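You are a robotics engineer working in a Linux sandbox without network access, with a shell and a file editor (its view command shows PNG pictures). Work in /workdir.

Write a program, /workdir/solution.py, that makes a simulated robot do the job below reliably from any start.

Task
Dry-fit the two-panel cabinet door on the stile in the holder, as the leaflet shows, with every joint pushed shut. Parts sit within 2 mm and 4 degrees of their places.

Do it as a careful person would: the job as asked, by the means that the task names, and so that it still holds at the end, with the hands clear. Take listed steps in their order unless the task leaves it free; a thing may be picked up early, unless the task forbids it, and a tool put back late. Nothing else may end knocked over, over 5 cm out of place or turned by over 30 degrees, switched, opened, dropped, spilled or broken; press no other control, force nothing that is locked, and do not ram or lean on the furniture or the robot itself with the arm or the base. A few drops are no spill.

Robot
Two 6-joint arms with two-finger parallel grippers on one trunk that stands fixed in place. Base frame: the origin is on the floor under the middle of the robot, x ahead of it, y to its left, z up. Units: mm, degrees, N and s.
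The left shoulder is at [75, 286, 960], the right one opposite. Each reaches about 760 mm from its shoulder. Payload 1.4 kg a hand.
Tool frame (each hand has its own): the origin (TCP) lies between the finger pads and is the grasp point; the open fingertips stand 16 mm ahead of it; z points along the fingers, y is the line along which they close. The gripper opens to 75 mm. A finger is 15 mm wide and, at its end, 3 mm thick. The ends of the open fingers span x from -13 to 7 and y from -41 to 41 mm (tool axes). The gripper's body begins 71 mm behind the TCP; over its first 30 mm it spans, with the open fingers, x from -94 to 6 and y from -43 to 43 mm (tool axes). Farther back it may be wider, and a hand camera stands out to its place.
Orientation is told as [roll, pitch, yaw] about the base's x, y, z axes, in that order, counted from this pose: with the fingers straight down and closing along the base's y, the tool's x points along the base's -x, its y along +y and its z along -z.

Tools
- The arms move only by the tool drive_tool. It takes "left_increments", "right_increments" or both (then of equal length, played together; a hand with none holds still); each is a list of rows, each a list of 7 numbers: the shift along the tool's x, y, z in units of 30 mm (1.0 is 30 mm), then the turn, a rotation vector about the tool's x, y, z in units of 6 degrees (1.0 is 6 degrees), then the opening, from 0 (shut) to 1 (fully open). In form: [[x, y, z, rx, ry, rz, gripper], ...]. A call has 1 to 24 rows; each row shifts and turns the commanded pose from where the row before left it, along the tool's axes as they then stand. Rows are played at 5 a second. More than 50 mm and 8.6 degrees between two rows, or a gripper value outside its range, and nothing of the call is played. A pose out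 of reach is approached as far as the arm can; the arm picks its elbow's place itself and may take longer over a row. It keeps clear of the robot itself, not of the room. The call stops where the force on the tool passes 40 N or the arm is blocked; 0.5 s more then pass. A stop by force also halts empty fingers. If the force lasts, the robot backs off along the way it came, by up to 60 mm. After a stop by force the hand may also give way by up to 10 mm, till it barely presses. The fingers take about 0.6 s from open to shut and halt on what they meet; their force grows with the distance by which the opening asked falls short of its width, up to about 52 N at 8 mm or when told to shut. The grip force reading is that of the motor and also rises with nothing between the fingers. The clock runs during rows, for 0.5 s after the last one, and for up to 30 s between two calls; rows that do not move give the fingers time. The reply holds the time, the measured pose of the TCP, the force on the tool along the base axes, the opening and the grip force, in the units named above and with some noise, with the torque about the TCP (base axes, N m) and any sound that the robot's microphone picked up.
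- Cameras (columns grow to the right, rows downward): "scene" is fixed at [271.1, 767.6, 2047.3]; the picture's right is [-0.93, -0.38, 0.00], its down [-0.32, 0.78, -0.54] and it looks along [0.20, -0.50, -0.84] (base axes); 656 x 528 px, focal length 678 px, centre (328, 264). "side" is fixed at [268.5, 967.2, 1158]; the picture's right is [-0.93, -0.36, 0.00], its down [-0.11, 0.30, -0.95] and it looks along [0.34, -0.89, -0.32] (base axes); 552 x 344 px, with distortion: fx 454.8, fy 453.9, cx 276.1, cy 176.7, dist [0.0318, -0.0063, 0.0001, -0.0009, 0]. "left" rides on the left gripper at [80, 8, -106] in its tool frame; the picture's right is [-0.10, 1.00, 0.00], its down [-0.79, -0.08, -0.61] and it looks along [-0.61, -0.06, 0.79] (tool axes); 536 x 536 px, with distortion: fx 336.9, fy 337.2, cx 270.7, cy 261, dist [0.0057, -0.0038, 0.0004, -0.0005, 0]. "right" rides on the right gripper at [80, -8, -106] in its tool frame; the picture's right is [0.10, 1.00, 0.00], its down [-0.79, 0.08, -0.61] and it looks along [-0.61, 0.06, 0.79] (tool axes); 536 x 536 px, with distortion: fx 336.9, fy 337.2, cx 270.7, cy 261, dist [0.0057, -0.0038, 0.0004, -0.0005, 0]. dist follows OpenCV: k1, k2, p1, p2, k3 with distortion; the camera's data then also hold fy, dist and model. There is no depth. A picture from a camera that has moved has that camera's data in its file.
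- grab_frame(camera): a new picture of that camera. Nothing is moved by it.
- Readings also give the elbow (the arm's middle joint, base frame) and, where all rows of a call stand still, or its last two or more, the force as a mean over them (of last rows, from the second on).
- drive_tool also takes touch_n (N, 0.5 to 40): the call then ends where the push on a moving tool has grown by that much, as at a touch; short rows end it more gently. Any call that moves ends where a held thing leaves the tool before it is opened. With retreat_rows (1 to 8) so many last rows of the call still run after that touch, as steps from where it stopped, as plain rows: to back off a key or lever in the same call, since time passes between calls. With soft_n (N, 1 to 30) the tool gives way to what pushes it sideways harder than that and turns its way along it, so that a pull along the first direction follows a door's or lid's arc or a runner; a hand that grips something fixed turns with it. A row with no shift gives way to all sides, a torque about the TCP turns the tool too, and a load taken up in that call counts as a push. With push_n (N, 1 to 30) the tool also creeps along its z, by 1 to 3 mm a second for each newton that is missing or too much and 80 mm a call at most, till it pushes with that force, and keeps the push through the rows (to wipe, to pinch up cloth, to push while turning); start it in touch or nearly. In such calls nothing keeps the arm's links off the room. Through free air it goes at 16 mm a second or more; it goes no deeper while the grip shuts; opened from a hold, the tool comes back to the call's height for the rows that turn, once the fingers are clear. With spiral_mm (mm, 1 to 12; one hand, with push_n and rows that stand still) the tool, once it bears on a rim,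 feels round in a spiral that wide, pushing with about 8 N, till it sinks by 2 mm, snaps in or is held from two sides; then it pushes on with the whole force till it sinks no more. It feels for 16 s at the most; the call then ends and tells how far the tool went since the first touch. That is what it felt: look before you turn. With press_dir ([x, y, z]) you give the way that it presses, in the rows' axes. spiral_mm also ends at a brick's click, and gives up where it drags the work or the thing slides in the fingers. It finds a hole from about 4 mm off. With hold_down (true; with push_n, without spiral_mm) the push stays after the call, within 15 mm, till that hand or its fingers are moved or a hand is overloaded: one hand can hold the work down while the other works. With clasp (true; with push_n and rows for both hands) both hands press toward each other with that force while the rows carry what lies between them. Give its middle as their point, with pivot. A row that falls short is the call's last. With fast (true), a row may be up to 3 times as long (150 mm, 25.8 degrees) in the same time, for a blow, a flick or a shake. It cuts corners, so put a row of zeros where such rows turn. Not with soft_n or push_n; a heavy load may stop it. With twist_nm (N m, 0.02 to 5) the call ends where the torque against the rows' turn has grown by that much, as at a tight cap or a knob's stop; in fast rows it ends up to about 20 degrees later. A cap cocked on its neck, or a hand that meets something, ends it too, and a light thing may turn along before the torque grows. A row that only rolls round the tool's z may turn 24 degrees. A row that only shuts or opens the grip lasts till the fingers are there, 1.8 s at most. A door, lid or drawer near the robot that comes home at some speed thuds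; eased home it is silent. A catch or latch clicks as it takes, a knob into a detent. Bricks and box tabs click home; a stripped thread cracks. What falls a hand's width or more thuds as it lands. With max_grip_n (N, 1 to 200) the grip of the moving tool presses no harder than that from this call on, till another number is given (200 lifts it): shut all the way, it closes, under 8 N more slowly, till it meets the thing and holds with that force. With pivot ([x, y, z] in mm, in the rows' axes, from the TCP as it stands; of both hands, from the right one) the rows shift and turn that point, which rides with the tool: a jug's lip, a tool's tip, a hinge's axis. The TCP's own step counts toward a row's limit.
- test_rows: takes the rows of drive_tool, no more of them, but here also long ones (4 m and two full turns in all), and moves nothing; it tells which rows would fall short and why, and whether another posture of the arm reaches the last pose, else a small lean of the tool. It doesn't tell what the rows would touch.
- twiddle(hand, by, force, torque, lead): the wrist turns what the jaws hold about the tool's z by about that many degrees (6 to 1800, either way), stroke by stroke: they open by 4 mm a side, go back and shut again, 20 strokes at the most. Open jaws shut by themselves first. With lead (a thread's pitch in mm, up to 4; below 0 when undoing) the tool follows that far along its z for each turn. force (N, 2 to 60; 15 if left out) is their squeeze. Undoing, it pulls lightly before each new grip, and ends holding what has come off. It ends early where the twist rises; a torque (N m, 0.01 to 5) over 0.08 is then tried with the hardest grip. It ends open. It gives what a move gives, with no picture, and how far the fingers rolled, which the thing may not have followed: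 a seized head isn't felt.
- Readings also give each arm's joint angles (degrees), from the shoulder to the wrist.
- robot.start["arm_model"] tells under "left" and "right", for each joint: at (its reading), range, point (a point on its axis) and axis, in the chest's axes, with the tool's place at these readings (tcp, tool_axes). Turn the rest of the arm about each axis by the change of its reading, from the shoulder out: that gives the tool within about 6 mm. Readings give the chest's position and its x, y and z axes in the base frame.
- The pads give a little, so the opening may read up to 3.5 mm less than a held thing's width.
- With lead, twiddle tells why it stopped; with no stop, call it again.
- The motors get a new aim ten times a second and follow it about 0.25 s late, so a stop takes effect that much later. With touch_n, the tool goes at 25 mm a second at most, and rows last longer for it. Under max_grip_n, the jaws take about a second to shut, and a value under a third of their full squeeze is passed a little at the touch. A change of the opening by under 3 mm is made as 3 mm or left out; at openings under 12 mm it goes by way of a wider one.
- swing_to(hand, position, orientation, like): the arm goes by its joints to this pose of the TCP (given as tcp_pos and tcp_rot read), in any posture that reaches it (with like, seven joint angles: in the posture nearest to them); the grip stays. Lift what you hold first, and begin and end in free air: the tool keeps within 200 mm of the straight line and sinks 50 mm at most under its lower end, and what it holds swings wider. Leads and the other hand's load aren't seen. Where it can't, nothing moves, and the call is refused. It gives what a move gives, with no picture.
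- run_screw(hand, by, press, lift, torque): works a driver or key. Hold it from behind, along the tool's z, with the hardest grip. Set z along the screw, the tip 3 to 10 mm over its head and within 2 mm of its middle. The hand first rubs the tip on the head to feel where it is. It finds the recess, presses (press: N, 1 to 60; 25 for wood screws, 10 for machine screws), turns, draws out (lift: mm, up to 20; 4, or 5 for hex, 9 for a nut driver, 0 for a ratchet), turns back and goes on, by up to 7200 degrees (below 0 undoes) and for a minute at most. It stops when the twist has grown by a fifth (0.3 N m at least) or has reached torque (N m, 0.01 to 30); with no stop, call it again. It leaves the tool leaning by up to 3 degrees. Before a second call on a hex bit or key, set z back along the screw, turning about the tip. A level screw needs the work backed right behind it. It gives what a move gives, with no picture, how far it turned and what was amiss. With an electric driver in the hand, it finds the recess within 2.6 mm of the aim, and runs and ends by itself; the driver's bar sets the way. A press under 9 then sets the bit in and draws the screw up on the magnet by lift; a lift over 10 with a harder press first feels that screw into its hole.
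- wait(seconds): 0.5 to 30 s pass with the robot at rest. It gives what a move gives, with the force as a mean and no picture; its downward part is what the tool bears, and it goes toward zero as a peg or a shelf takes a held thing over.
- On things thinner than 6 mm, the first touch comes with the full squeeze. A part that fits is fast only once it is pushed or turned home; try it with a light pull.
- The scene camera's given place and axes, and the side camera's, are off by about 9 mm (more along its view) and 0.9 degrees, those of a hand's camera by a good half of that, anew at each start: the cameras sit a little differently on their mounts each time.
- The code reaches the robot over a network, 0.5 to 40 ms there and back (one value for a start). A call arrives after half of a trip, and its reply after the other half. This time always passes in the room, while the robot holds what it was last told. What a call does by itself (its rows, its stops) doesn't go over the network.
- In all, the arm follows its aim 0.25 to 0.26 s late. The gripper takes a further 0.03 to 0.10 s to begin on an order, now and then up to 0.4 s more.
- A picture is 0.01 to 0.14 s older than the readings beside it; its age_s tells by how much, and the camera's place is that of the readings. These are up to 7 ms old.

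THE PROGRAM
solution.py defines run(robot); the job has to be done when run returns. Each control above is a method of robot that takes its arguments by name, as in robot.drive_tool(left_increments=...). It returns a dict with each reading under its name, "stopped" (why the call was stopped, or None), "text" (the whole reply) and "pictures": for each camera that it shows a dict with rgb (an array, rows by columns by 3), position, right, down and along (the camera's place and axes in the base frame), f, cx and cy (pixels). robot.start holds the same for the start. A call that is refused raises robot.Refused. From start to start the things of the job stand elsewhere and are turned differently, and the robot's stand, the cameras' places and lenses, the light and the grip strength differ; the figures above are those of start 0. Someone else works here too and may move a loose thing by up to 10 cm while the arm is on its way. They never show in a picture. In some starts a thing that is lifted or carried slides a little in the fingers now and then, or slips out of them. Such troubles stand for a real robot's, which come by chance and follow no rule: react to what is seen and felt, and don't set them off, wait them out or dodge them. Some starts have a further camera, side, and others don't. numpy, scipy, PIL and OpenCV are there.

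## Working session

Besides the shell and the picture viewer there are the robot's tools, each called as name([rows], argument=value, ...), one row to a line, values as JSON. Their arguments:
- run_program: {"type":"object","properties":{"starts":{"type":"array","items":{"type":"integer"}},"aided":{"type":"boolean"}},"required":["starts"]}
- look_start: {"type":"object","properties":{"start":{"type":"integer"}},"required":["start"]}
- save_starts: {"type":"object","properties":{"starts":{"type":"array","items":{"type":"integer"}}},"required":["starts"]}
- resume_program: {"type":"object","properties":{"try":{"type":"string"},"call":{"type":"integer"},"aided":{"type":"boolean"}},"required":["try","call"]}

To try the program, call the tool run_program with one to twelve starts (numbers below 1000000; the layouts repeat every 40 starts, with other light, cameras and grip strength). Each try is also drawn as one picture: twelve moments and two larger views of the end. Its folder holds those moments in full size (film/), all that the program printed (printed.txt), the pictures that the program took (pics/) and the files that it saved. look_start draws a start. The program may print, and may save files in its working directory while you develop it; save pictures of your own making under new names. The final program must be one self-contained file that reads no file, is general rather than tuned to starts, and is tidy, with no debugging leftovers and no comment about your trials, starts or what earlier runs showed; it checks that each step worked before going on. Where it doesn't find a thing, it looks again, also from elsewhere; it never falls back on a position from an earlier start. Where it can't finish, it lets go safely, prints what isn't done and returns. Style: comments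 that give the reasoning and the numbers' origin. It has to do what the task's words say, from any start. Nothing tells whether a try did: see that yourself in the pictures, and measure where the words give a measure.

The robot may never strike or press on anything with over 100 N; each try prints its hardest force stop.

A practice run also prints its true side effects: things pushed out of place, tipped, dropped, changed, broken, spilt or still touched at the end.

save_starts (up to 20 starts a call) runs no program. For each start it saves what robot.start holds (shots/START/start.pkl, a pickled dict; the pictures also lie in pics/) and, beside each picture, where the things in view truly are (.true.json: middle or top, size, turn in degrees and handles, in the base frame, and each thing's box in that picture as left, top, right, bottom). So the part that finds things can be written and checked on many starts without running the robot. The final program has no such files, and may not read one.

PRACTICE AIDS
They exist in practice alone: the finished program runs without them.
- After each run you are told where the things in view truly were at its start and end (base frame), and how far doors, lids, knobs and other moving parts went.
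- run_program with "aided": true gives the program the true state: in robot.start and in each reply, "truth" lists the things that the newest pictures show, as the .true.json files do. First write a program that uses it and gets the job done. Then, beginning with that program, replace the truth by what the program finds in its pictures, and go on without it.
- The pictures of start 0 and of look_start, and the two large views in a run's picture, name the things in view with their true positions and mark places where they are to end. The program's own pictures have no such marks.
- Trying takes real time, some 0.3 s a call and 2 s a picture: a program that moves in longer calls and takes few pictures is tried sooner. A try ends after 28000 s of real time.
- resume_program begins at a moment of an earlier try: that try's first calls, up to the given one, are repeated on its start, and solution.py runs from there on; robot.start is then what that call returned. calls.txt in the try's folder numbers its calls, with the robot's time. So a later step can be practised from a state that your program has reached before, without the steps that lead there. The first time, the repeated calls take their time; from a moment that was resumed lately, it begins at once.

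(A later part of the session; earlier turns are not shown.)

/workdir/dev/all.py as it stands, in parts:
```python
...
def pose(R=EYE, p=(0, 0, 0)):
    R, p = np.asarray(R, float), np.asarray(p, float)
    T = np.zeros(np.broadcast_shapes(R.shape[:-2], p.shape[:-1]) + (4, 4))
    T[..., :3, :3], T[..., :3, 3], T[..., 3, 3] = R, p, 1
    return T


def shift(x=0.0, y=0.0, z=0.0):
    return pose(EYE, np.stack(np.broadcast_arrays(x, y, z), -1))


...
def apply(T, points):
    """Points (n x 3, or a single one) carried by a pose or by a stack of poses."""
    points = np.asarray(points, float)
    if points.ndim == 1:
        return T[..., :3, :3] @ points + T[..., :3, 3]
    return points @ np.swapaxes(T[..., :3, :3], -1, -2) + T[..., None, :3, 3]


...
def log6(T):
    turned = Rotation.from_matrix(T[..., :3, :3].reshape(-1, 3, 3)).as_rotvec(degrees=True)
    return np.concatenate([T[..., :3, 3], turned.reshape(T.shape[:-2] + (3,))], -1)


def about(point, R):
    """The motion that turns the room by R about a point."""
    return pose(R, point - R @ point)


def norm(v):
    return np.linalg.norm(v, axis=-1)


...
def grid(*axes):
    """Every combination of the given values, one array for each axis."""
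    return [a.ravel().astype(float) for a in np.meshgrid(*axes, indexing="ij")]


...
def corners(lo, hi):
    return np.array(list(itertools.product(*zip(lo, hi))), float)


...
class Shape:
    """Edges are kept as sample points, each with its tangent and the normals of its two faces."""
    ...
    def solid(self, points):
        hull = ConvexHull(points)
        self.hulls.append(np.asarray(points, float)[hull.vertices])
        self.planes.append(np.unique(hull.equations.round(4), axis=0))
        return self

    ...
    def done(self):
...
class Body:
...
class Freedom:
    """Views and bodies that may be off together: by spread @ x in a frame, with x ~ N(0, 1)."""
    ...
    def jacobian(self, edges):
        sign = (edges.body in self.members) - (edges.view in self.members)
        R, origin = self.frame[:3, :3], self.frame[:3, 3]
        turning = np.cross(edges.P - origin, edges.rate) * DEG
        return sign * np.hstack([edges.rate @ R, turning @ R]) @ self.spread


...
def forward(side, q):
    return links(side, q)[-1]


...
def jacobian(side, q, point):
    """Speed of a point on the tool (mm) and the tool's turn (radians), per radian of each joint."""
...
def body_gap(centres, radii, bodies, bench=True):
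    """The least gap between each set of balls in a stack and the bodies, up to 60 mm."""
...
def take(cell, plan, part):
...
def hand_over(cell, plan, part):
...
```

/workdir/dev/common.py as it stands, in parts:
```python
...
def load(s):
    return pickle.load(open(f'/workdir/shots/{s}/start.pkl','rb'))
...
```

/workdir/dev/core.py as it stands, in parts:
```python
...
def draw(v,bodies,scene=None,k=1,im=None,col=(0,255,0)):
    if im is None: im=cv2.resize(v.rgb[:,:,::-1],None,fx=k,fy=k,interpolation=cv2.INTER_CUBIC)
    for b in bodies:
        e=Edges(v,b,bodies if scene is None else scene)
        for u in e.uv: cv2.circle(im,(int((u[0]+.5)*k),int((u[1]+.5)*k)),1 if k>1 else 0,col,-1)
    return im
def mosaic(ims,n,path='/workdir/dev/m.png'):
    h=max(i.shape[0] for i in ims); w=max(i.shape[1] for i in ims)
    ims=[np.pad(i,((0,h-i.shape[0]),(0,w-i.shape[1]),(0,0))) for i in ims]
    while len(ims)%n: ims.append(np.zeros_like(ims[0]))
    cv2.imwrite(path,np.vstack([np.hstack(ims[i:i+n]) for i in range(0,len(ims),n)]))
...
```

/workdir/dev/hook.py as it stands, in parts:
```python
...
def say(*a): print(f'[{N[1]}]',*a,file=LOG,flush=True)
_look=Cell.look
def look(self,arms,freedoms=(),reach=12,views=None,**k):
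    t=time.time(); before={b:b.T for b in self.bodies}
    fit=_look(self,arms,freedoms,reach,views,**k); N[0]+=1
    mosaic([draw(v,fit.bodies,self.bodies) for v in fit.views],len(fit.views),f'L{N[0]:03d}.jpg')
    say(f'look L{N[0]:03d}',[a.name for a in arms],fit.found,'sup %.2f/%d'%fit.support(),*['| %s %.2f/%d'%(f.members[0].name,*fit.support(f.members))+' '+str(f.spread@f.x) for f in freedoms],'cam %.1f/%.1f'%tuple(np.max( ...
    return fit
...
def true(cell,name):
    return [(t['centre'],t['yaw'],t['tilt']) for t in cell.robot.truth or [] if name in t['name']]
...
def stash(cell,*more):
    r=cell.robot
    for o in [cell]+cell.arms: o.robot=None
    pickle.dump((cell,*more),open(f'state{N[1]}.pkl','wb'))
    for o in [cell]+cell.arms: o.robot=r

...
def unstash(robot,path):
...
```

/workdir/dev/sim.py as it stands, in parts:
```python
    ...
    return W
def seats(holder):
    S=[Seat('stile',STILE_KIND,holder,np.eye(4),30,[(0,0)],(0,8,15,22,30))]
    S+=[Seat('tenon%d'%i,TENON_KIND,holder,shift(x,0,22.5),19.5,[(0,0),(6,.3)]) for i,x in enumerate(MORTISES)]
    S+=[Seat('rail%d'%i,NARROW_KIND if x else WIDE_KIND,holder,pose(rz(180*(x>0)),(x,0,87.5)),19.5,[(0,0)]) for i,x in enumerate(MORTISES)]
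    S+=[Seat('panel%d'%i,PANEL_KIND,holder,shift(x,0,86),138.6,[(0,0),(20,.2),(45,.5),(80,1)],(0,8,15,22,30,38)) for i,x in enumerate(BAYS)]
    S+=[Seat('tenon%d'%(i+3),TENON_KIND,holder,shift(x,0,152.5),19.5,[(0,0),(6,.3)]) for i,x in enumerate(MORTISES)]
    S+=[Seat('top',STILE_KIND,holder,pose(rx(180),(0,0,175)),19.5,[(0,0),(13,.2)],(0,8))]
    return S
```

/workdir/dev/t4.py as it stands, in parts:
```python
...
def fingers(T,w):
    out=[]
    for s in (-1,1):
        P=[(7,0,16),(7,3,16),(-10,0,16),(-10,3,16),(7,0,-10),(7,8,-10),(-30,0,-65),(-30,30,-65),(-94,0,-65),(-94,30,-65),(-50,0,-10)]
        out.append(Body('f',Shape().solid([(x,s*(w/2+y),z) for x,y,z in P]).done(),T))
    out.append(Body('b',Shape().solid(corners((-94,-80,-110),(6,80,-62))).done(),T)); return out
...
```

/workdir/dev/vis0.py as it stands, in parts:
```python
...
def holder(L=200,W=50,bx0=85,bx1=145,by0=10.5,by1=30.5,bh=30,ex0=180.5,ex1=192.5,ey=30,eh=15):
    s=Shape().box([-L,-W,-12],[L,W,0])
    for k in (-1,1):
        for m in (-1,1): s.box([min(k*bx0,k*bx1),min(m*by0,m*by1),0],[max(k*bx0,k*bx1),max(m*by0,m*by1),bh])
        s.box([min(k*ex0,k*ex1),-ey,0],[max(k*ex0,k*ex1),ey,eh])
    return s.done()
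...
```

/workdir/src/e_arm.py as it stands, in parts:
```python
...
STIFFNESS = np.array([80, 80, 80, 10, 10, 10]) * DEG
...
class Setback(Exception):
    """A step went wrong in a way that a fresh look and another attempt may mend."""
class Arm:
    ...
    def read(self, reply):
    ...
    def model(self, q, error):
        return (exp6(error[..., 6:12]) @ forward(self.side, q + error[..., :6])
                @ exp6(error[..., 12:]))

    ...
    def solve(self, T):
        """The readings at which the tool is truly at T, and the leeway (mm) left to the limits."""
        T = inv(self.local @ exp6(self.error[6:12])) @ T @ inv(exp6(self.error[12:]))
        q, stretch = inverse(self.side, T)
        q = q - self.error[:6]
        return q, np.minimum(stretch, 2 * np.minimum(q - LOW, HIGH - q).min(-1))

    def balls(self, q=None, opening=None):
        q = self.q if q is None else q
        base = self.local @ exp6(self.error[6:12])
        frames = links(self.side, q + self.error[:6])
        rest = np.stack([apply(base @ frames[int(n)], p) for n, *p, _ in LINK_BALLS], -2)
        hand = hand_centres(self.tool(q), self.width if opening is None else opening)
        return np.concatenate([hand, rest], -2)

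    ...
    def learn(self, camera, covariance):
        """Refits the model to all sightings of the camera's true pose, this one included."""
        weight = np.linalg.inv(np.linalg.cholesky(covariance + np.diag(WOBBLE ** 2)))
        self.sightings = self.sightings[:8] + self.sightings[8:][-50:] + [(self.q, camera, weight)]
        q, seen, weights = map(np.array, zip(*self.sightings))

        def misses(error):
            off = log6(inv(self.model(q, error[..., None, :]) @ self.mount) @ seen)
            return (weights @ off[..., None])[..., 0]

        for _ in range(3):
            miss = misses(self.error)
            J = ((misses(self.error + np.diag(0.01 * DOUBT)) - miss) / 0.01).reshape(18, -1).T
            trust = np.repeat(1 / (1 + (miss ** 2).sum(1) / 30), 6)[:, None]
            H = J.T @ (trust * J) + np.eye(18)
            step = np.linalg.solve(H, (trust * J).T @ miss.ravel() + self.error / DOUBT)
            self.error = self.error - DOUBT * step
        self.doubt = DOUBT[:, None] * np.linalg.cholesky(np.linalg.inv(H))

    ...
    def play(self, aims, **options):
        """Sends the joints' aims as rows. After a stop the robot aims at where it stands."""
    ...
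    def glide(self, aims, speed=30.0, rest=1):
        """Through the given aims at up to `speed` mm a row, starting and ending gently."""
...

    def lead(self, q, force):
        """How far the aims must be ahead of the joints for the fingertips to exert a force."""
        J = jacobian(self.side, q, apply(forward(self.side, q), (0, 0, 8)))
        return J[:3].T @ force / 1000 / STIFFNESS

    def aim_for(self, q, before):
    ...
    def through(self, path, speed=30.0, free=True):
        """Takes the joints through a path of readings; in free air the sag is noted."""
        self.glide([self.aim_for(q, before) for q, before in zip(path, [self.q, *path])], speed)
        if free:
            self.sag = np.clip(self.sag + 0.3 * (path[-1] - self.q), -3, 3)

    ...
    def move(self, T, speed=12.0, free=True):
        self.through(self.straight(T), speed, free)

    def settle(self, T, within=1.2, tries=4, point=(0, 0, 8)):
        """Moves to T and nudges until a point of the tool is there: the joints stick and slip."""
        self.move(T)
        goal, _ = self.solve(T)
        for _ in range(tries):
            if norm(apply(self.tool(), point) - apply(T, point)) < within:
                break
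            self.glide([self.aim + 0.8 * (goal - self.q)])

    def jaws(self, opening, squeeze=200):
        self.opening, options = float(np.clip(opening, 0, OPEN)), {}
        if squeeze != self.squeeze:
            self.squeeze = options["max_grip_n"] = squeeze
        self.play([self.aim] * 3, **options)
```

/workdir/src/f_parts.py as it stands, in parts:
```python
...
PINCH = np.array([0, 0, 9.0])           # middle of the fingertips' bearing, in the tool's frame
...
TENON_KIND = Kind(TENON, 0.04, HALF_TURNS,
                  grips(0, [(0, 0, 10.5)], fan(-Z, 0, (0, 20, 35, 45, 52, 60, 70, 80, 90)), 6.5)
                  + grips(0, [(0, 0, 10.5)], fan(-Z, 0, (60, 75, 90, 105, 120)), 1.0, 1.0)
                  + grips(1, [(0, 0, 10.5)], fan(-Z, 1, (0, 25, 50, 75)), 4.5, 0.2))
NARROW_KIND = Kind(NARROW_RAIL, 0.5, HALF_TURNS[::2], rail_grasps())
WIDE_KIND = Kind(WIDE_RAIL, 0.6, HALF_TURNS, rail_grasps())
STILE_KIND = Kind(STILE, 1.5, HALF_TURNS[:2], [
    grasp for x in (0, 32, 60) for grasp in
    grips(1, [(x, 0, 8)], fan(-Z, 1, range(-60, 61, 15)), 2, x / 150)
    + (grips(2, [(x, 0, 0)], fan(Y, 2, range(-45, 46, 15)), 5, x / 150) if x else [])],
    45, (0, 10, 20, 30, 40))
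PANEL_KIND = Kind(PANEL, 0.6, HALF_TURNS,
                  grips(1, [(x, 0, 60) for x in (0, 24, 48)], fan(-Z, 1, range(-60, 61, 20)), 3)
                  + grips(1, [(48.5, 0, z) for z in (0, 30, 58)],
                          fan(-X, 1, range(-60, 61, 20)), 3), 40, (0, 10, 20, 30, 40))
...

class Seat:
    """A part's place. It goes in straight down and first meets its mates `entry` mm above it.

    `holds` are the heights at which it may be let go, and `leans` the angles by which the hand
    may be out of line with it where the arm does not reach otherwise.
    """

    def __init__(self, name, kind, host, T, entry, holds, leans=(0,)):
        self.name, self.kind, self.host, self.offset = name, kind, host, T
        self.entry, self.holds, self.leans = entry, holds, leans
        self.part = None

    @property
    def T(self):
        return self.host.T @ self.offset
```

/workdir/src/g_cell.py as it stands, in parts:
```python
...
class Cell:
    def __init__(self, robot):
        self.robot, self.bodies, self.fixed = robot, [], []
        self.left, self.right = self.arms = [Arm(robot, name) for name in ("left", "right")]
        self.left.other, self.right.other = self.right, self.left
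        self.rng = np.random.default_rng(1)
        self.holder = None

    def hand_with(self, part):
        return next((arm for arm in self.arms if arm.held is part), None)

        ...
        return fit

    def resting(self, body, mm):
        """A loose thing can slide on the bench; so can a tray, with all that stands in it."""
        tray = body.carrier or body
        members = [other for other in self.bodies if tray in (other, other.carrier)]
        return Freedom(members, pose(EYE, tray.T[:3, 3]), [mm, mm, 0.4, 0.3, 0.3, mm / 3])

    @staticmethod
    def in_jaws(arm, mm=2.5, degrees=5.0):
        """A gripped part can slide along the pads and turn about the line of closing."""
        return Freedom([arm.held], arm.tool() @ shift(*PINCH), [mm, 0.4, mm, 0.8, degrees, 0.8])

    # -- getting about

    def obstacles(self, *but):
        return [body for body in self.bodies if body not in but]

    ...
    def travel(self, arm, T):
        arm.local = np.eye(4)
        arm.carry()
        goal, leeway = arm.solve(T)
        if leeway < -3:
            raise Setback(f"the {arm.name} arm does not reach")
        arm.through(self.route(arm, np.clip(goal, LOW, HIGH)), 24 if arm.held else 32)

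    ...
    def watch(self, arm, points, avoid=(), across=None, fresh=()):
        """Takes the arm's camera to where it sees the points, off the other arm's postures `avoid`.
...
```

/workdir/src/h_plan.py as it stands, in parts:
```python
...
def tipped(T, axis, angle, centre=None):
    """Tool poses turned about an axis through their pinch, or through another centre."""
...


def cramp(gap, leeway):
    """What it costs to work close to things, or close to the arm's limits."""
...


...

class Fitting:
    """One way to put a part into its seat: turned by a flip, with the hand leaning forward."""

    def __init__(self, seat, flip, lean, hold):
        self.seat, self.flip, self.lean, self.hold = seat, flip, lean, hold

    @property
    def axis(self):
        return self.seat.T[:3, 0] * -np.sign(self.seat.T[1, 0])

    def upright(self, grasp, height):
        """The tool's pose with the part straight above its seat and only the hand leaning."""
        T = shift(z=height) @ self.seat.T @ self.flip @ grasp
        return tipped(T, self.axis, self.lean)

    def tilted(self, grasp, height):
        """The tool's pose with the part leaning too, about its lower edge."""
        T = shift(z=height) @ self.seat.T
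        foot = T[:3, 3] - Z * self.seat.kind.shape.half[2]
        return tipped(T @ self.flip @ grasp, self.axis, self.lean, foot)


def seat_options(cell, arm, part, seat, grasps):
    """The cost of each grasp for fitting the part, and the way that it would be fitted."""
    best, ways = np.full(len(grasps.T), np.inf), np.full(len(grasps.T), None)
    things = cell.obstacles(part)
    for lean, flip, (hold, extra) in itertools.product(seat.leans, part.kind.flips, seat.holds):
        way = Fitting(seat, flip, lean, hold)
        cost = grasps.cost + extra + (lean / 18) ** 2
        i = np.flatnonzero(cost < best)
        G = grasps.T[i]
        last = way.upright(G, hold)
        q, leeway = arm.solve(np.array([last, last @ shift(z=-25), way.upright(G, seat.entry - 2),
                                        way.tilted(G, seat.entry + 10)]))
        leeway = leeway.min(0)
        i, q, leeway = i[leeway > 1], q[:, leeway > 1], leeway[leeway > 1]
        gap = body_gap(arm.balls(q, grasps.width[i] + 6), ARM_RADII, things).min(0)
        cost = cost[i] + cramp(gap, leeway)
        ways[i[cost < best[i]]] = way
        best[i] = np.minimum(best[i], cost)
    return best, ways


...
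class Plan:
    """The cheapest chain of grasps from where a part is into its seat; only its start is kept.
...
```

```bash
cd /workdir && python - <<'E'
p='src/e_arm.py'; s=open(p).read()
s=s.replace('''    def lead(self, q, force):
        """How far the aims must be ahead of the joints for the fingertips to exert a force."""
        J = jacobian(self.side, q, apply(forward(self.side, q), (0, 0, 8)))
        return J[:3].T @ force / 1000 / STIFFNESS
''','''    def lead(self, q, force, point=(0, 0, 8)):
        """How far the aims must be ahead of the joints to exert a force at a point of the tool."""
        J = jacobian(self.side, q + self.error[:6], apply(self.model(q, self.error), point))
        return J[:3].T @ force / 1000 / STIFFNESS
''')
s=s.replace('''    def jaws(self''','''    def shove(self, travel, force, point):
        """Pushes straight down through a point of the tool, on something that may give by `travel`.

        The push eases off within the same call, as one that ends under load counts as blocked.
        """
        q, _ = self.solve(shift(z=-min(travel, 16) / 2) @ self.tool())
        ramp = np.linspace(2, force - 3, int(force / 3.5) + 1)
        forces = np.concatenate([ramp, force - np.array([2, 1, 0.3, 0]), ramp[::-1], [2]])
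        with contextlib.suppress(Setback):
            self.play(q + self.sag + np.outer(forces, self.lead(q, -Z, point)))
        self.relax()

    def relax(self):
        self.glide([self.q + self.sag])

    def jaws(self''')
open(p,'w').write(s)

p='src/f_parts.py'; s=open(p).read()
i=s.index('class Seat:')
s=s[:i]+'''class Seat:
    """A part's place on its host. It goes in straight down, and meets its mates `entry` mm above.

    `joints` are the places along it where it is a push fit. `holds` are the heights at which it
    may be let go, each with its cost, and `leans` the angles by which the hand may be out of
    line with it where the arm does not reach otherwise. A part with square edges has no lead-in,
    so it comes in tilted by `wedge` degrees.
    """

    def __init__(self, name, kind, host, offset, entry, holds, joints=(), leans=(0,), wedge=0):
        self.name, self.kind, self.host, self.offset = name, kind, host, offset
        self.entry, self.holds, self.joints = entry, holds, joints
        self.leans, self.wedge = leans, wedge
        self.part = None

    @property
    def T(self):
        return (self.host.part if isinstance(self.host, Seat) else self.host).T @ self.offset

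    def misses(self, T):
        """How far each end of the lower edge of a part at T is off: along, across and up."""
        half = self.kind.shape.half
        R = inv(self.T)[:3, :3] @ T[:3, :3]
        ends = np.array([(s * half[0], 0, -half[2] * np.sign(self.T[2, 2])) for s in (-1, 1)])
        off = apply(T, ends * np.sign(np.diag(R))) - apply(self.T, ends)
        return off @ np.column_stack([self.T[:3, 0], np.cross(Z, self.T[:3, 0]), Z])


def seats(holder):
    """The leaflet's six steps. A tenon goes in by half its length; the grooves are 8.6 mm deep."""
    def tenon(name, host, offset):
        return Seat(name, TENON_KIND, host, offset, 19.5, [(0, 0), (6, 0.3)], joints=[0])

    places = list(zip(("left", "middle", "right"), MORTISES))
    stile = Seat("lower stile", STILE_KIND, holder, np.eye(4), 30, [(0, 0)],
                 leans=(0, 8, 15, 22, 30), wedge=8)
    rails = [Seat(f"{name} rail", NARROW_KIND if x else WIDE_KIND, stile,
                  pose(rz(180 * (x > 0)), (x, 0, 87.5)), 19.5, [(0, 0)], joints=[0])
             for name, x in places]
    panels = [Seat(f"{name} panel", PANEL_KIND, stile, shift(x, 0, 86), 138.6,
                   [(0, 0), (20, 0.2), (45, 0.5), (80, 1)], leans=(0, 8, 15, 22, 30, 38), wedge=16)
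              for name, x in zip(("left", "right"), BAYS)]
    top = Seat("upper stile", STILE_KIND, stile, pose(rx(180), (0, 0, 175)), 19.5,
               [(0, 0), (15, 0.2)], joints=MORTISES)
    return [stile, *(tenon(f"lower {name} tenon", stile, shift(x, 0, 22.5)) for name, x in places),
            *rails, *panels,
            *(tenon(f"upper {name} tenon", rail, shift(z=65)) for (name, _), rail in zip(places, rails)),
            top]
'''
open(p,'w').write(s)

p='src/h_plan.py'; s=open(p).read()
i=s.index('class Fitting:'); j=s.index('def seat_options')
s=s[:i]+'''class Fitting:
    """One way to put a part into its seat: turned by a flip, with the hand leaning forward."""

    def __init__(self, seat, flip, lean, hold):
        self.seat, self.flip, self.lean, self.hold = seat, flip, lean, hold
        self.tilt = max(lean, seat.wedge)       # of the part as it arrives

    def tool(self, grasp, height, tilt, beyond=0.0):
        """The tool's pose with the part above its seat, tilted toward the robot about its foot.

        The foot is the near lower edge, `beyond` mm farther from the robot than in the seat. Below
        a tilt of `lean` the hand turns no more, and the part has to turn between the fingers.
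        """
        T, half = self.seat.T, self.seat.kind.shape.half
        axis = T[:3, 0] * -np.sign(T[1, 0])
        away = np.cross(Z, axis)
        T = pose(EYE, Z * height + away * beyond) @ T
        foot = T[:3, 3] - Z * half[2] - away * half[1]
        return tipped(tipped(T @ self.flip @ grasp, axis, tilt, foot), axis, max(self.lean - tilt, 0))


'''+s[j:]
s=s.replace('''        last = way.upright(G, hold)
        q, leeway = arm.solve(np.array([last, last @ shift(z=-25), way.upright(G, seat.entry - 2),
                                        way.tilted(G, seat.entry + 10)]))''','''        last = way.tool(G, hold, 0)
        q, leeway = arm.solve(np.array([last, last @ shift(z=-25), way.tool(G, seat.entry - 2, 0),
                                        way.tool(G, seat.entry + 10, way.tilt)]))''')
open(p,'w').write(s)

p='src/g_cell.py'; s=open(p).read()
s=s.replace('''        self.holder = None
''','''        self.holder, self.door = None, []       # door: the parts that are in their seats
''')
s=s.replace('''    @staticmethod
    def in_jaws''','''    def rocking(self):
        """The door has about 1 mm of play along the holder, and can lean a little in it."""
        return Freedom(list(self.door), self.holder.T @ shift(z=-22.5),
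                       [0.5, 0.25, 0.15, 0.35, 0.04, 0.08])

    @staticmethod
    def in_jaws''')
open(p,'w').write(s)
E
cat > src/j_fitting.py <<'E'


# ---------------------------------------------------------------------------
# Putting a part into its seat, and pushing it home
# ---------------------------------------------------------------------------

SHUT = 0.9                              # a joint with a smaller gap (mm) is taken as shut
FORCES = (10, 14, 18, 22, 26, 30, 34)   # push fits take up to about 25 N; the robot stops at 40
HINGE = 6                               # a pinch (N) that still lets a part turn out of line


def look_at_joint(cell, arm, freedom, reach=12):
    """Both hand cameras look, so that neither has to judge a distance along its line of sight."""
    freedoms = [freedom] + [cell.rocking()] * bool(cell.door)
    for wider in (1, 2.5):
        if cell.look([arm, arm.other], freedoms, reach * wider).found:
            return
    raise Setback("the part is not seen at its seat")


def line_up(cell, arm, way, offset):
    """Brings the part's lower edge to just above where it goes in."""
    seat, half = way.seat, way.seat.kind.shape.half
    beyond = half[1] * 0.8 if seat.wedge else 0
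    for height in (6, 4, 4, 4):
        look_at_joint(cell, arm, cell.in_jaws(arm))
        goal = shift(*offset) @ way.tool(arm.grasp, seat.entry + height, way.tilt, beyond)
        ends = apply(inv(arm.grasp) @ inv(way.flip),
                     [(s * half[0], 0, -half[2] * np.sign(seat.T[2, 2])) for s in (-1, 1)])
        off = apply(arm.tool(), ends) - apply(goal, ends)
        say('line', height, off.ravel())
        if height == 4 and norm(off[:, :2]).max() < 1.0 and np.abs(off[:, 2]).max() < 3:
            return
        arm.settle(goal, 0.8, points=ends)


def plug_in(cell, arm, way, offset):
    """Lowers a part onto its tapered tenons; tells whether it went past their tips."""
    seat = way.seat
    arm.move(shift(*offset) @ way.tool(arm.grasp, seat.entry - 4, 0), speed=3, free=False)
    say('down', seat.misses(arm.held.T).ravel(), arm.force)
    if seat.misses(arm.held.T)[:, 2].max() > seat.entry - 3.5:
        arm.shove(4, 6, PINCH)
    look_at_joint(cell, arm, cell.in_jaws(arm))
    say('plug', seat.misses(arm.held.T).ravel(), arm.force)
    return seat.misses(arm.held.T)[:, 2].max() < seat.entry - 1.5


def wedge_in(cell, arm, way, offset):
    """Sets the tilted part's foot into the slot, draws it against the near wall and rights it."""
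    seat, part, grasp = way.seat, arm.held, arm.grasp
    thick = seat.kind.shape.half[1]

    def go(stages, speed):
        path, _ = arm.solve(np.array([shift(*offset) @ way.tool(grasp, seat.entry - depth, tilt, beyond)
                                      for depth, tilt, beyond in stages]))
        arm.through(list(path), speed, free=False)
        say('wedge', stages[-1], seat.misses(part.T).ravel(), arm.force, arm.width)

    go([(3, way.tilt, 0.8 * thick), (4, way.tilt, -2)], 3)
    go([(5, tilt, -2) for tilt in np.linspace(way.tilt, way.lean, 4)], 8)
    if way.lean:
        arm.jaws(0, HINGE)
        go([(6, tilt, -1) for tilt in np.linspace(way.lean, 0, 5)], 8)
        upright = shift(z=seat.entry) @ seat.T @ way.flip
        arm.grasp = inv(upright) @ way.tool(grasp, seat.entry, 0)
    go([(10, 0, 0), (22, 0, 0)], 5)
    look_at_joint(cell, arm, cell.in_jaws(arm, 3, 3, tilt=2.5))
    say('wedged', seat.misses(part.T).ravel())
    if seat.misses(part.T)[:, 2].max() > seat.entry - 6:
        return False
    go([(depth, 0, 0) for depth in np.linspace(22, seat.entry - way.hold + 1, 8)], 12)
    return True


def let_go(cell, arm, seat, flip):
    """The seat takes the part over from the hand, which opens and draws back."""
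    part, width = arm.held, arm.width
    arm.relax()
    part.T, arm.held = part.T @ inv(flip), None
    arm.jaws(width + 14)
    arm.move(arm.tool() @ shift(z=-32), free=False)


def in_seat(seat, part, mm):
    """A part in its seat can slide up and down, rock a little, and has some play."""
    rock = 1.0 if len(seat.joints) == 1 else min(mm, 4) / seat.kind.shape.half[0] / DEG
    return Freedom([part], part.T, [0.6, 0.4, mm, 0.6, rock, 0.8])


def press_pose(cell, arm, part, point):
    """The cheapest way to set the shut fingertips on a point, and the tool's point that bears."""
    heading, pitch, roll = grid(range(-90, 91, 15), range(0, 91, 10), range(-90, 91, 45))
    R = rz(heading) @ ry(-pitch) @ DOWN @ rz(roll)
    tip = corners((-6, -3.2, 16), (5, 3.2, 16))
    low = np.exp(-(R @ tip.T)[:, 2] / 0.3)
    bearing = (low / low.sum(1, keepdims=True)) @ tip
    T = pose(R, point - (R @ bearing[..., None])[..., 0])
    q, leeway = arm.solve(np.array([shift(z=12) @ T, shift(z=-8) @ T]))
    i = np.flatnonzero(leeway.min(0) > 6)
    gap = body_gap(arm.balls(q[1, i], 0), ARM_RADII, cell.obstacles(part))
    above = body_gap(arm.balls(q[0, i], 0)[:, :len(HAND_BALLS)][:, ~FINGER_BALLS],
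                     HAND_BALLS[~FINGER_BALLS, 3], [part]) - 15
    cost = np.full(len(T), np.inf)
    cost[i] = pitch[i] / 60 + np.abs(roll[i]) / 200 + cramp(np.minimum(gap, above), leeway.min(0)[i])
    best = cost.argmin()
    return cost[best], T[best], bearing[best]


def press(cell, seat, part, x):
    """Presses on the part's top at x along it, harder and harder, until that joint has gone down."""
    def spot():
        return apply(part.T, (x, 0, part.shape.half[2] * np.sign(part.T[2, 2])))

    def gap():
        return np.interp(x, part.shape.half[0] * np.array([-1, 1]), seat.misses(part.T)[:, 2])

    options = [(*press_pose(cell, arm, part, spot()), arm) for arm in cell.arms]
    cost, T, bearing, arm = min(options, key=lambda option: option[0])
    if np.isinf(cost):
        raise Setback("no hand reaches where the part has to be pressed")
    start = gap()
    arm.jaws(0)
    cell.watch(arm.other, spot() + corners((0, -25, -50), (0, 25, 0)), avoid=[arm.solve(T)[0]])
    cell.travel(arm, shift(z=12) @ T)
    for height in (5, 2):
        look_at_joint(cell, arm, in_seat(seat, part, 1.5))
        T[:3, 3] = spot() - T[:3, :3] @ bearing
        arm.settle(shift(z=height) @ T, points=[bearing])
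    arm.move(shift(z=-2) @ T, speed=3, free=False)
    for force in FORCES if seat.joints else (4, 8):
        if force < cell.force and seat.joints:
            continue
        before = apply(arm.tool(), bearing)[2]
        arm.shove(gap(), force, bearing)
        sunk = max(before - apply(arm.tool(), bearing)[2], 0)
        part.T = lowered(seat, part, x, min(sunk, gap()))
        look_at_joint(cell, arm, in_seat(seat, part, 1.5 + sunk / 2))
        say('press', x, force, 'sunk %.1f' % sunk, seat.misses(part.T).ravel(), apply(arm.tool(), bearing) - spot())
        if gap() < max(SHUT, start - 9) or norm(apply(arm.tool(), bearing) - spot()) > 6:
            break
    arm.move(shift(z=20) @ arm.tool(), free=False)


def lowered(seat, part, x, by):
    """Where the part is if it has gone down at x; a long one then turns about its other end."""
    if len(seat.joints) < 2 or not x:
        return shift(z=-by) @ part.T
    return part.T @ about(-x * X, ry(by / (2 * x) / DEG * np.sign(part.T[2, 2])))


def push_home(cell, arm, way):
    """Pushes a gripped part down to where it is to be let go."""
    seat, part = way.seat, arm.held
    for force in FORCES:
        gap = seat.misses(part.T)[:, 2].mean() - way.hold
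        if gap < SHUT:
            return
        if force < cell.force:
            continue
        arm.shove(gap, force, apply(inv(arm.tool()), part.T[:3, 3]))
        say('push', force, seat.misses(part.T).ravel(), arm.force)
        look_at_joint(cell, arm, cell.in_jaws(arm, 3))
        say('   seen', seat.misses(part.T).ravel())


def fit_part(cell, plan, part):
    arm, way, seat = plan.arm, plan.way, plan.way.seat
    hover = way.tool(arm.grasp, seat.entry + 14, way.tilt)
    half = seat.kind.shape.half
    mouth = seat.T[:3, 3] + Z * (seat.entry - half[2])
    sights = mouth + corners((-half[0], 0, -15), (half[0], 0, 25)) @ cell.holder.T[:3, :3].T
    postures, _ = arm.solve(np.array([hover, way.tool(arm.grasp, way.hold, 0)]))
    cell.watch(arm.other, sights, avoid=list(postures), across=(hover @ arm.mount)[:3, 2])
    cell.travel(arm, hover)
    # What the pictures cannot resolve is searched for, a little way along and across the door.
    for along, across in ((0, 0), (0, 0), (1.2, 0), (-1.2, 0), (0, 1.2), (0, -1.2)):
        offset = cell.holder.T[:3, :3] @ (along, across, 0)
        line_up(cell, arm, way, offset)
        grasp = arm.grasp
        if (wedge_in if seat.wedge else plug_in)(cell, arm, way, offset):
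            break
        arm.move(shift(z=10) @ arm.tool(), free=False)
        if seat.wedge:
            arm.grasp = grasp
            arm.jaws(0)
    else:
        raise Setback("the part does not go in")
    if len(seat.joints) == 1:
        push_home(cell, arm, way)
    let_go(cell, arm, seat, way.flip)
    if not seat.joints:
        part.T = seat.T
    for _ in range(8):
        look_at_joint(cell, arm, in_seat(seat, part, 2.5))
        misses = seat.misses(part.T)
        say('let go', misses.ravel())
        places = np.array(seat.joints or [0])
        gaps = np.interp(places, half[0] * np.array([-1, 1]), misses[:, 2])
        if gaps.max() < SHUT + 0.3:
            seat.part = part
            cell.door.append(part)
            cell.fixed.append(part)
            return
        press(cell, seat, part, places[gaps.argmax()])
    raise Setback("the part does not go home")
E
python - <<'E'
p='/workdir/src/e_arm.py'; s=open(p).read()
s=s.replace('''tries=4, point=(0, 0, 8)):
        """Moves to T and nudges until a point of the tool is there: the joints stick and slip."""''','''tries=4, points=((0, 0, 8),)):
        """Moves to T and nudges until some points of the tool are there: the joints stick and slip."""''')
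s=s.replace("if norm(apply(self.tool(), point) - apply(T, point)) < within:","if norm((apply(self.tool(), points) - apply(T, points)) * (1, 1, 0.5)).max() < within:")
open(p,'w').write(s)
p='/workdir/src/g_cell.py'; s=open(p).read()
s=s.replace("degrees=5.0):","degrees=5.0, tilt=0.8):").replace("[mm, 0.4, mm, 0.8, degrees, 0.8]","[mm, 0.4, mm, tilt, degrees, tilt]")
s=s.replace("""# door: the parts that are in their seats
""","""# door: the parts that are in their seats
        self.force = 0                          # the least push that has been seen to move a joint
""")
open(p,'w').write(s)
p='/workdir/dev/sim.py'; s=open(p).read()
s=s[:s.index('def seats(')]
open(p,'w').write(s)
p='/workdir/dev/hook.py'; s=open(p).read()
s=s.replace("_look=Cell.look","core.say=say\n_look=Cell.look")
open(p,'w').write(s)
E
cat > solution.py <<'E'
import os; os.environ['OMP_NUM_THREADS']='1'
import sys; sys.path.insert(0,'/workdir/dev')
from hook import *
@guarded
def run(robot):
    cell,W=unstash(robot,'/workdir/runs/013_start36/state40.pkl'); cell.force=0
    S=seats(cell.holder); S[0].part=cell.fixed[1]; cell.door=[S[0].part]
    for seat in S[1:]:
        stash(cell,W,S); say('=====',seat.name)
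        part=min((p for p in cell.bodies if getattr(p,'kind',0) is seat.kind and p not in cell.door),key=lambda p:p.T[0,3])
        while True:
            P=Plan(cell,part,seat); say('plan %.1f'%P.cost,P.arm.name,log6(P.grasp.T),P.way and (P.way.lean,P.way.hold))
            if not cell.hand_with(part): take(cell,P,part)
            elif P.way: break
            else: hand_over(cell,P,part)
        fit_part(cell,P,part); say('true',[t for t in true(cell,part.name[-4:]) if abs(t[0][0]-597)<9])
E
```

```text
(no output)
```

resume_program(try="013_start36", call=40, aided=true)

```text
start 36: the program ran to its end; ended at 129 s after 40 calls; force stops 0; side effects: none; picture: runs/016_start36/film.png
truly, at the start (base frame, mm): door stile middle [488.0, -104.0, 750.0], turned -83.0 degrees; narrow rail middle [424.0, 133.0, 750.0], turned -83.0 degrees; wide rail middle [510.0, 212.0, 750.0], turned -90.0 degrees; narrow rail middle [479.0, 326.0, 750.0], turned -65.0 degrees; beech tenon middle [377.0, -353.0, 765.0], turned -86.0 degrees; beech tenon middle [381.0, -419.0, 765.0], turned -86.0 degrees; beech tenon middle [427.0, -350.0, 765.0], turned -86.0 degrees; beech tenon middle [431.0, -415.0, 765.0], turned -86.0 degrees; beech tenon middle [477.0, -346.0, 765.0], turned -86.0 degrees; beech tenon middle [481.0, -412.0, 765.0], turned -86.0 degrees; door panel middle [697.0, -314.0, 818.0], turned -77.0 degrees; door panel middle [751.0, -301.0, 818.0], turned -77.0 degrees; door stile middle [597.0, -110.0, 774.0], turned -90.0 degrees; tenon block middle [429.0, -382.0, 749.0], turned -86.0 degrees
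truly, at the end (base frame, mm): door stile middle [488.0, -104.0, 750.0], turned -83.0 degrees; narrow rail middle [424.0, 133.0, 750.0], turned -83.0 degrees; wide rail middle [510.0, 212.0, 750.0], turned -90.0 degrees; narrow rail middle [479.0, 326.0, 750.0], turned -65.0 degrees; beech tenon middle [597.0, 47.0, 798.0], turned -90.0 degrees; beech tenon middle [381.0, -419.0, 765.0], turned -86.0 degrees; beech tenon middle [427.0, -350.0, 765.0], turned -86.0 degrees; beech tenon middle [431.0, -415.0, 765.0], turned -86.0 degrees; beech tenon middle [477.0, -346.0, 765.0], turned -86.0 degrees; beech tenon middle [481.0, -412.0, 765.0], turned -86.0 degrees; door panel middle [697.0, -314.0, 818.0], turned -77.0 degrees; door panel middle [751.0, -301.0, 818.0], turned -77.0 degrees; door stile middle [597.0, -110.0, 774.0], turned -90.0 degrees; leaflet middle [760.0, 175.0, 873.0], turned -91.0 degrees; panel stand middle [727.0, -307.0, 753.0], turned -77.0 degrees
EXC
```

```bash
cd /workdir; ./trc 36 | grep -v 'look L.*True' | tail -90
```

```text
[40] ===== lower left tenon
[40] plan 0.5 right [0. -6.7 17.2 -100.8 100.8 41.8] (0, 6)
[50] plan 0.5 right [0. -6.2 15.6 -100.9 101. 41.9] (0, 6)
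[55] line 6 [-2.5 -1.5 7.2 -2.4 -1.5 7.1]
[60] line 4 [0.3 -0.6 1.3 0.4 -0.6 1.4]
[61] down [1.2 2. 17.1 1.2 2. 17.1] [-3.4 -2. 0.5]
[65] plug [0.3 -0.4 12.2 0.3 -0.3 12.2] [-2.8 -2. -0.3]
[67] push 10 [-1.3 -1.8 8.1 -1.3 -1.6 8.1] [-11.8 -9.8 -0.4]
[69] seen [0.8 -0.9 8.7 0.8 -0.8 8.7]
[71] push 14 [2. 0.1 2. 2. 0.1 1.9] [-1.3 -1. -0.5]
[73] seen [0.8 -1. 1.4 0.8 -0.9 1.3]
[78] look L049 ['right', 'left'] False sup 0.77/530 | tenon 0.43/50 [0. 0. 0. 0. 0. 0.] | stile 0.84/194 [0. 0. 0. 0. 0. 0.] cam 0.0/0.0 1.2s
[80] look L050 ['right', 'left'] False sup 0.78/530 | tenon 0.46/50 [0. 0. 0. 0. 0. 0.] | stile 0.84/194 [0. 0. 0. 0. 0. 0.] cam 0.0/0.0 1.3s
[80] Traceback (most recent call last):
 File "/workdir/dev/hook.py", line 49, in run
 try: f(robot)
 ~^^^^^^^
 File "solution.py", line 16, in run
 fit_part(cell,P,part); say('true',[t for t in true(cell,part.name[-4:]) if abs(t[0][0]-597)<9])
 ~~~~~~~~^^^^^^^^^^^^^
 File "/workdir/dev/all.py", line 1659, in fit_part
 look_at_joint(cell, arm, in_seat(seat, part, 2.5))
 ~~~~~~~~~~~~~^^^^^^^^^^^^^^^^^^^^^^^^^^^^^^^^^^^^^
 File "/workdir/dev/all.py", line 1482, in look_at_joint
 raise Setback("the part is not seen at its seat")
core.Setback: the part is not seen at its seat
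```

View /workdir/runs/016_start36/L049.jpg

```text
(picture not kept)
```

```bash
cd /workdir && python - <<'E'
p='dev/hook.py'; s=open(p).read()
s=s.replace("""    mosaic([draw(v,fit.bodies,self.bodies) for v in fit.views],len(fit.views),f'L{N[0]:03d}.jpg')
""","""    ims=[]; at=0
    for v in fit.views:
        im=cv2.resize(v.rgb[:,:,::-1],None,fx=3,fy=3,interpolation=cv2.INTER_CUBIC); c=[]
        for e in fit.edges:
            if e.view is not v: continue
            for u,m,w in zip(e.uv,fit.matched[at:],e.weight): cv2.circle(im,(int((u[0]+.5)*3),int((u[1]+.5)*3)),1,(0,255,0) if m>.45*w else (0,0,255),-1)
            at+=len(e.uv)
            if freedoms and e.body is freedoms[0].members[0] and len(e.uv): c=e.uv
        ims.append(cv2.resize(im,None,fx=1/3,fy=1/3,interpolation=cv2.INTER_AREA))
        x,y=np.clip((np.mean(c,0) if len(c) else v.centre)*3-268,0,np.array(im.shape[1::-1])-536).astype(int); ims.append(im[y:y+536,x:x+536])
    mosaic(ims,2,f'L{N[0]:03d}.jpg')
""")
open(p,'w').write(s)
p='dev/sim.py'; s=open(p).read()
s+='''
def leaflet(cell,c,yaw):
    sh=Shape().solid(np.array([(x,y,z) for x in(-210,210) for y,z in((-97,-133),(97,-133),(0,133))],float)).done()
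    sh.boxes=[(np.array([0,0,z]),np.array([210,97*(133-z+22)/266,22])) for z in np.linspace(-111,111,6)]
    cell.bodies.append(Body('leaflet',sh,pose(rz(yaw),c)))
'''
open(p,'w').write(s)
E
sed -i 's/cell.force=0$/cell.force=0; leaflet(cell,(760,175,873),-91)/' solution.py; python - <<'E'
import json,glob
for f in glob.glob('/workdir/shots/3[56]/pics/*.true.json'):
    for t in json.load(open(f))['things']:
        if 'leaf' in t['name'] or 'stand' in t['name']: print(f,t)
E
```

```text
(no output)
```

resume_program(try="013_start36", call=40, aided=true)

```text
start 36: the program ran to its end; ended at 273 s after 177 calls; force stops 0; side effects: none; picture: runs/017_start36/film.png
truly, at the start (base frame, mm): door stile middle [488.0, -104.0, 750.0], turned -83.0 degrees; narrow rail middle [424.0, 133.0, 750.0], turned -83.0 degrees; wide rail middle [510.0, 212.0, 750.0], turned -90.0 degrees; narrow rail middle [479.0, 326.0, 750.0], turned -65.0 degrees; beech tenon middle [377.0, -353.0, 765.0], turned -86.0 degrees; beech tenon middle [381.0, -419.0, 765.0], turned -86.0 degrees; beech tenon middle [427.0, -350.0, 765.0], turned -86.0 degrees; beech tenon middle [431.0, -415.0, 765.0], turned -86.0 degrees; beech tenon middle [477.0, -346.0, 765.0], turned -86.0 degrees; beech tenon middle [481.0, -412.0, 765.0], turned -86.0 degrees; door panel middle [697.0, -314.0, 818.0], turned -77.0 degrees; door panel middle [751.0, -301.0, 818.0], turned -77.0 degrees; door stile middle [597.0, -110.0, 774.0], turned -90.0 degrees; tenon block middle [429.0, -382.0, 749.0], turned -86.0 degrees
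truly, at the end (base frame, mm): door stile middle [488.0, -104.0, 750.0], turned -83.0 degrees; narrow rail middle [424.0, 133.0, 750.0], turned -83.0 degrees; wide rail middle [510.0, 212.0, 750.0], turned -90.0 degrees; narrow rail middle [479.0, 326.0, 750.0], turned -65.0 degrees; beech tenon middle [597.0, 46.0, 797.0], turned -90.0 degrees; beech tenon middle [596.0, -111.0, 797.0], turned -90.0 degrees; beech tenon middle [427.0, -349.0, 765.0], turned -87.0 degrees; beech tenon middle [431.0, -415.0, 765.0], turned -87.0 degrees; beech tenon middle [477.0, -346.0, 765.0], turned -87.0 degrees; beech tenon middle [481.0, -412.0, 765.0], turned -87.0 degrees; door panel middle [697.0, -314.0, 818.0], turned -77.0 degrees; door panel middle [751.0, -301.0, 818.0], turned -77.0 degrees; door stile middle [597.0, -111.0, 774.0], turned -90.0 degrees; panel stand middle [727.0, -307.0, 753.0], turned -77.0 degrees; leaflet middle [760.0, 175.0, 873.0], turned -91.0 degrees; tenon block middle [429.0, -382.0, 749.0], turned -87.0 degrees
EXC
```

```bash
cd /workdir; ./trc 36 | grep -v 'look L.*True' | grep -v '^ ' | tail -90
```

```text
[40] ===== lower left tenon
[40] plan 0.5 right [0. -6.7 17.2 -100.8 100.8 41.8] (0, 6)
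[53] plan 0.6 right [0.1 -7.6 14.7 -101.1 100.9 41.2] (0, 6)
[58] line 6 [-1.9 -1.4 7.8 -1.9 -1.4 7.9]
[62] line 4 [-0.2 1.4 1.6 -0.2 1.4 1.7]
[65] line 4 [-2. 0.7 0.9 -2. 0.7 0.9]
[69] line 4 [0.1 -1.3 -0.1 0.1 -1.3 -0.2]
[71] down [-1.6 0.8 19.8 -1.6 0.8 19.8] [-8.5 -7.3 0.4]
[75] plug [0.8 -0. 12. 0.8 -0.1 12.] [5.3 4.6 1.1]
[77] push 10 [1.2 -0.2 8.8 1.2 -0.3 8.7] [3.3 2.7 0.]
[79] seen [0.6 -0.1 9.3 0.5 -0.3 9.1]
[81] push 14 [1.2 0.1 4.6 1.2 -0. 4.4] [-6.6 -5.3 -1.4]
[83] seen [0.5 -0.7 4.9 0.5 -0.9 4.7]
[88] let go [0.6 -0.6 4.8 0.6 -0.7 4.7]
[104] press 0 10 sunk 5.2 [1. -1.3 0.7 1. -1.2 0.6] [5. 1.2 -0.2]
[107] let go [1.1 -1.4 3.8 1.1 -1.3 3.6]
[125] press 0 10 sunk 4.3 [0.9 -1.3 3.9 0.9 -1. 3.5] [4. 2.9 -2.1]
[129] press 0 14 sunk 4.0 [0.8 -1. 3.2 0.8 -0.7 2.8] [4.9 5.9 -5.4]
[132] let go [0.5 -1.3 3. 0.5 -1. 2.7]
[146] press 0 10 sunk 0.0 [0.4 -1.4 3.3 0.4 -0.8 2.9] [1.8 -1.4 3.]
[150] press 0 14 sunk 3.5 [0.7 -1.5 0.2 0.7 -1. -0.3] [-1.4 -1. 2.9]
[153] let go [0.7 -1.7 0.1 0.7 -1.1 -0.5]
[153] true [([597.0, 46.0, 797.0], -90.0, 4)]
[153] ===== lower middle tenon
[153] plan 0.3 right [0. -5.4 18.3 -107.3 107.3 33.8] (0, 6)
[167] plan 0.3 right [0. -6.5 18. -109.6 109.4 30.4] (0, 6)
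[172] line 6 [-1.9 1.2 6.8 -2. 1.2 6.9]
[175] line 4 [-0.4 0.3 1.7 -0.5 0.3 1.8]
[176] down [0.7 0.6 16.2 0.7 0.5 16.2] [-1.7 -1.2 0.5]
[180] plug [-0.2 0.2 13.4 -0.2 0.1 13.5] [1.5 0.7 0.7]
[182] push 10 [0. -0.2 9.5 0. -0.3 9.5] [-2.5 -0.4 0.2]
[184] seen [-0.4 0. 9.9 -0.4 -0. 9.8]
[186] push 14 [-0.9 -0.1 7. -0.9 -0.2 7.] [-2.4 -1.4 -1.8]
[188] seen [-0.4 -0.2 6.8 -0.4 -0.3 6.8]
[193] let go [-0.3 -0.4 6.7 -0.3 -0.5 6.7]
[207] press 0 10 sunk 0.0 [-0.5 -0.3 6.9 -0.5 -0.3 6.8] [1.5 -0.9 0.9]
[211] press 0 14 sunk 1.5 [-0.3 -0.2 5.7 -0.3 -0.2 5.6] [2. -1.1 1.1]
[215] look L079 ['right', 'left'] False sup 0.85/651 | tenon 0.38/33 [0. 0. 0. 0. 0. 0.] | stile 0.92/379 [0. 0. 0. 0. 0. 0.] cam 0.0/0.0 1.1s
[217] look L080 ['right', 'left'] False sup 0.85/652 | tenon 0.36/33 [0. 0. 0. 0. 0. 0.] | stile 0.92/379 [0. 0. 0. 0. 0. 0.] cam 0.0/0.0 1.2s
[217] Traceback (most recent call last):
core.Setback: the part is not seen at its seat
```

View /workdir/runs/017_start36/L079.jpg

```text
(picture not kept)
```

```bash
cd /workdir && python - <<'E'
p='src/e_arm.py'; s=open(p).read()
i=s.index("        ramp = np.linspace(2, force - 3"); j=s.index("        self.relax()\n")
s=s[:i]+'''        lead = self.lead(q, -Z, point)
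        step = log6(inv(forward(self.side, q)) @ forward(self.side, q + lead))
        rows = int(force * max(norm(step[:3]) / 42, norm(step[3:]) / 7.5)) + 1     # to ease off
        forces = np.interp(range(24), (-1, int(0.6 * rows), 22 - rows, 22),
                           (2, 0.6 * force, force, 2))
        with contextlib.suppress(Setback):
            self.play((q + self.sag + np.outer(forces, lead))[::1 if force > 8 else 2])
'''+s[j:]
open(p,'w').write(s)
p='src/f_parts.py'; s=open(p).read()
s=s.replace("[(0, 0), (6, 0.3)]","[(0, 0), (6, 1.5)]")
open(p,'w').write(s)
p='src/j_fitting.py'; s=open(p).read()
s=s.replace("FORCES = (10, 14, 18, 22, 26, 30, 34)   #","FORCES = (18, 26, 33)                   #")
s=s.replace('''    for wider in (1, 2.5):
        if cell.look([arm, arm.other], freedoms, reach * wider).found:
            return
''','''    for _ in range(3):
        if cell.look([arm, arm.other], freedoms, reach).found:
            return
        freedom.spread, reach = 2 * freedom.spread, 1.7 * reach
''')
s=s.replace('''    rock = 1.0 if len(seat.joints) == 1 else min(mm, 4) / seat.kind.shape.half[0] / DEG
    return Freedom([part], part.T, [0.6, 0.4, mm, 0.6, rock, 0.8])
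''','''    half = seat.kind.shape.half
    foot = part.T @ shift(z=(10 - half[2]) * np.sign(part.T[2, 2]))
    rock = min(2.0, mm / half[0] / DEG)
    return Freedom([part], foot, [0.6, 0.4, mm, 1.2, rock, min(1.5, 0.5 / half[0] / DEG)])
''')
s=s.replace('''        if force < cell.force and seat.joints:
            continue
''','').replace('''        if force < cell.force:
            continue
''','')
open(p,'w').write(s)
p='src/g_cell.py'; s=open(p).read()
s=s.replace("""        self.force = 0                          # the least push that has been seen to move a joint
""","")
open(p,'w').write(s)
E
```

```text
(no output)
```

resume_program(try="013_start36", call=40, aided=true)

```text
start 36: the program ran to its end; ended at 123 s after 36 calls; force stops 0; side effects: dr stile0 is still touched; dr tenon0 is still touched; picture: runs/018_start36/film.png
truly, at the start (base frame, mm): door stile middle [488.0, -104.0, 750.0], turned -83.0 degrees; narrow rail middle [424.0, 133.0, 750.0], turned -83.0 degrees; wide rail middle [510.0, 212.0, 750.0], turned -90.0 degrees; narrow rail middle [479.0, 326.0, 750.0], turned -65.0 degrees; beech tenon middle [377.0, -353.0, 765.0], turned -86.0 degrees; beech tenon middle [381.0, -419.0, 765.0], turned -86.0 degrees; beech tenon middle [427.0, -350.0, 765.0], turned -86.0 degrees; beech tenon middle [431.0, -415.0, 765.0], turned -86.0 degrees; beech tenon middle [477.0, -346.0, 765.0], turned -86.0 degrees; beech tenon middle [481.0, -412.0, 765.0], turned -86.0 degrees; door panel middle [697.0, -314.0, 818.0], turned -77.0 degrees; door panel middle [751.0, -301.0, 818.0], turned -77.0 degrees; door stile middle [597.0, -110.0, 774.0], turned -90.0 degrees; tenon block middle [429.0, -382.0, 749.0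], turned -86.0 degrees
truly, at the end (base frame, mm): door stile middle [488.0, -104.0, 750.0], turned -83.0 degrees; narrow rail middle [424.0, 133.0, 750.0], turned -83.0 degrees; wide rail middle [510.0, 212.0, 750.0], turned -90.0 degrees; narrow rail middle [479.0, 326.0, 750.0], turned -65.0 degrees; beech tenon middle [597.0, 47.0, 798.0], turned -91.0 degrees; beech tenon middle [381.0, -419.0, 765.0], turned -86.0 degrees; beech tenon middle [427.0, -350.0, 765.0], turned -86.0 degrees; beech tenon middle [431.0, -415.0, 765.0], turned -86.0 degrees; beech tenon middle [477.0, -346.0, 765.0], turned -86.0 degrees; beech tenon middle [481.0, -412.0, 765.0], turned -86.0 degrees; door panel middle [697.0, -314.0, 818.0], turned -77.0 degrees; door panel middle [751.0, -301.0, 818.0], turned -77.0 degrees; door stile middle [597.0, -110.0, 775.0], turned -90.0 degrees; leaflet middle [760.0, 175.0, 873.0], turned -91.0 degrees; panel stand middle [727.0, -307.0, 753.0], turned -77.0 degrees
EXC
```

```bash
cd /workdir; ./trc 36 | grep -v 'look L.*True' | grep -v '^ ' | tail -120
```

```text
[40] ===== lower left tenon
[40] plan 0.6 right [0. -6.7 17.2 -100.8 100.8 41.8] (0, 0)
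[50] plan 0.8 right [0. -6.2 15. -100.8 100.6 41.7] (0, 0)
[55] line 6 [-1.6 -0.4 7.3 -1.6 -0.4 7.3]
[62] line 4 [-2.4 1.7 1.6 -2.2 1.7 1.6]
[65] line 4 [-0.9 0.8 1.5 -0.8 0.8 1.5]
[68] line 4 [0.2 0.3 0.7 0.3 0.3 0.7]
[69] down [-0.4 0.2 15. -0.4 0.3 15.] [3.5 4. 1.8]
[71] plug [0.1 0.2 14.9 0.1 0.2 14.9] [3.5 4. 1.8]
[73] push 18 [-1.3 -1.4 1.3 -1.3 -1.4 1.3] [-2.5 -2.2 -0.1]
[75] seen [0.8 0.2 1.2 0.8 0.3 1.3]
[75] way)
Refused: row 1 steps farther than a row can; nothing moved
```

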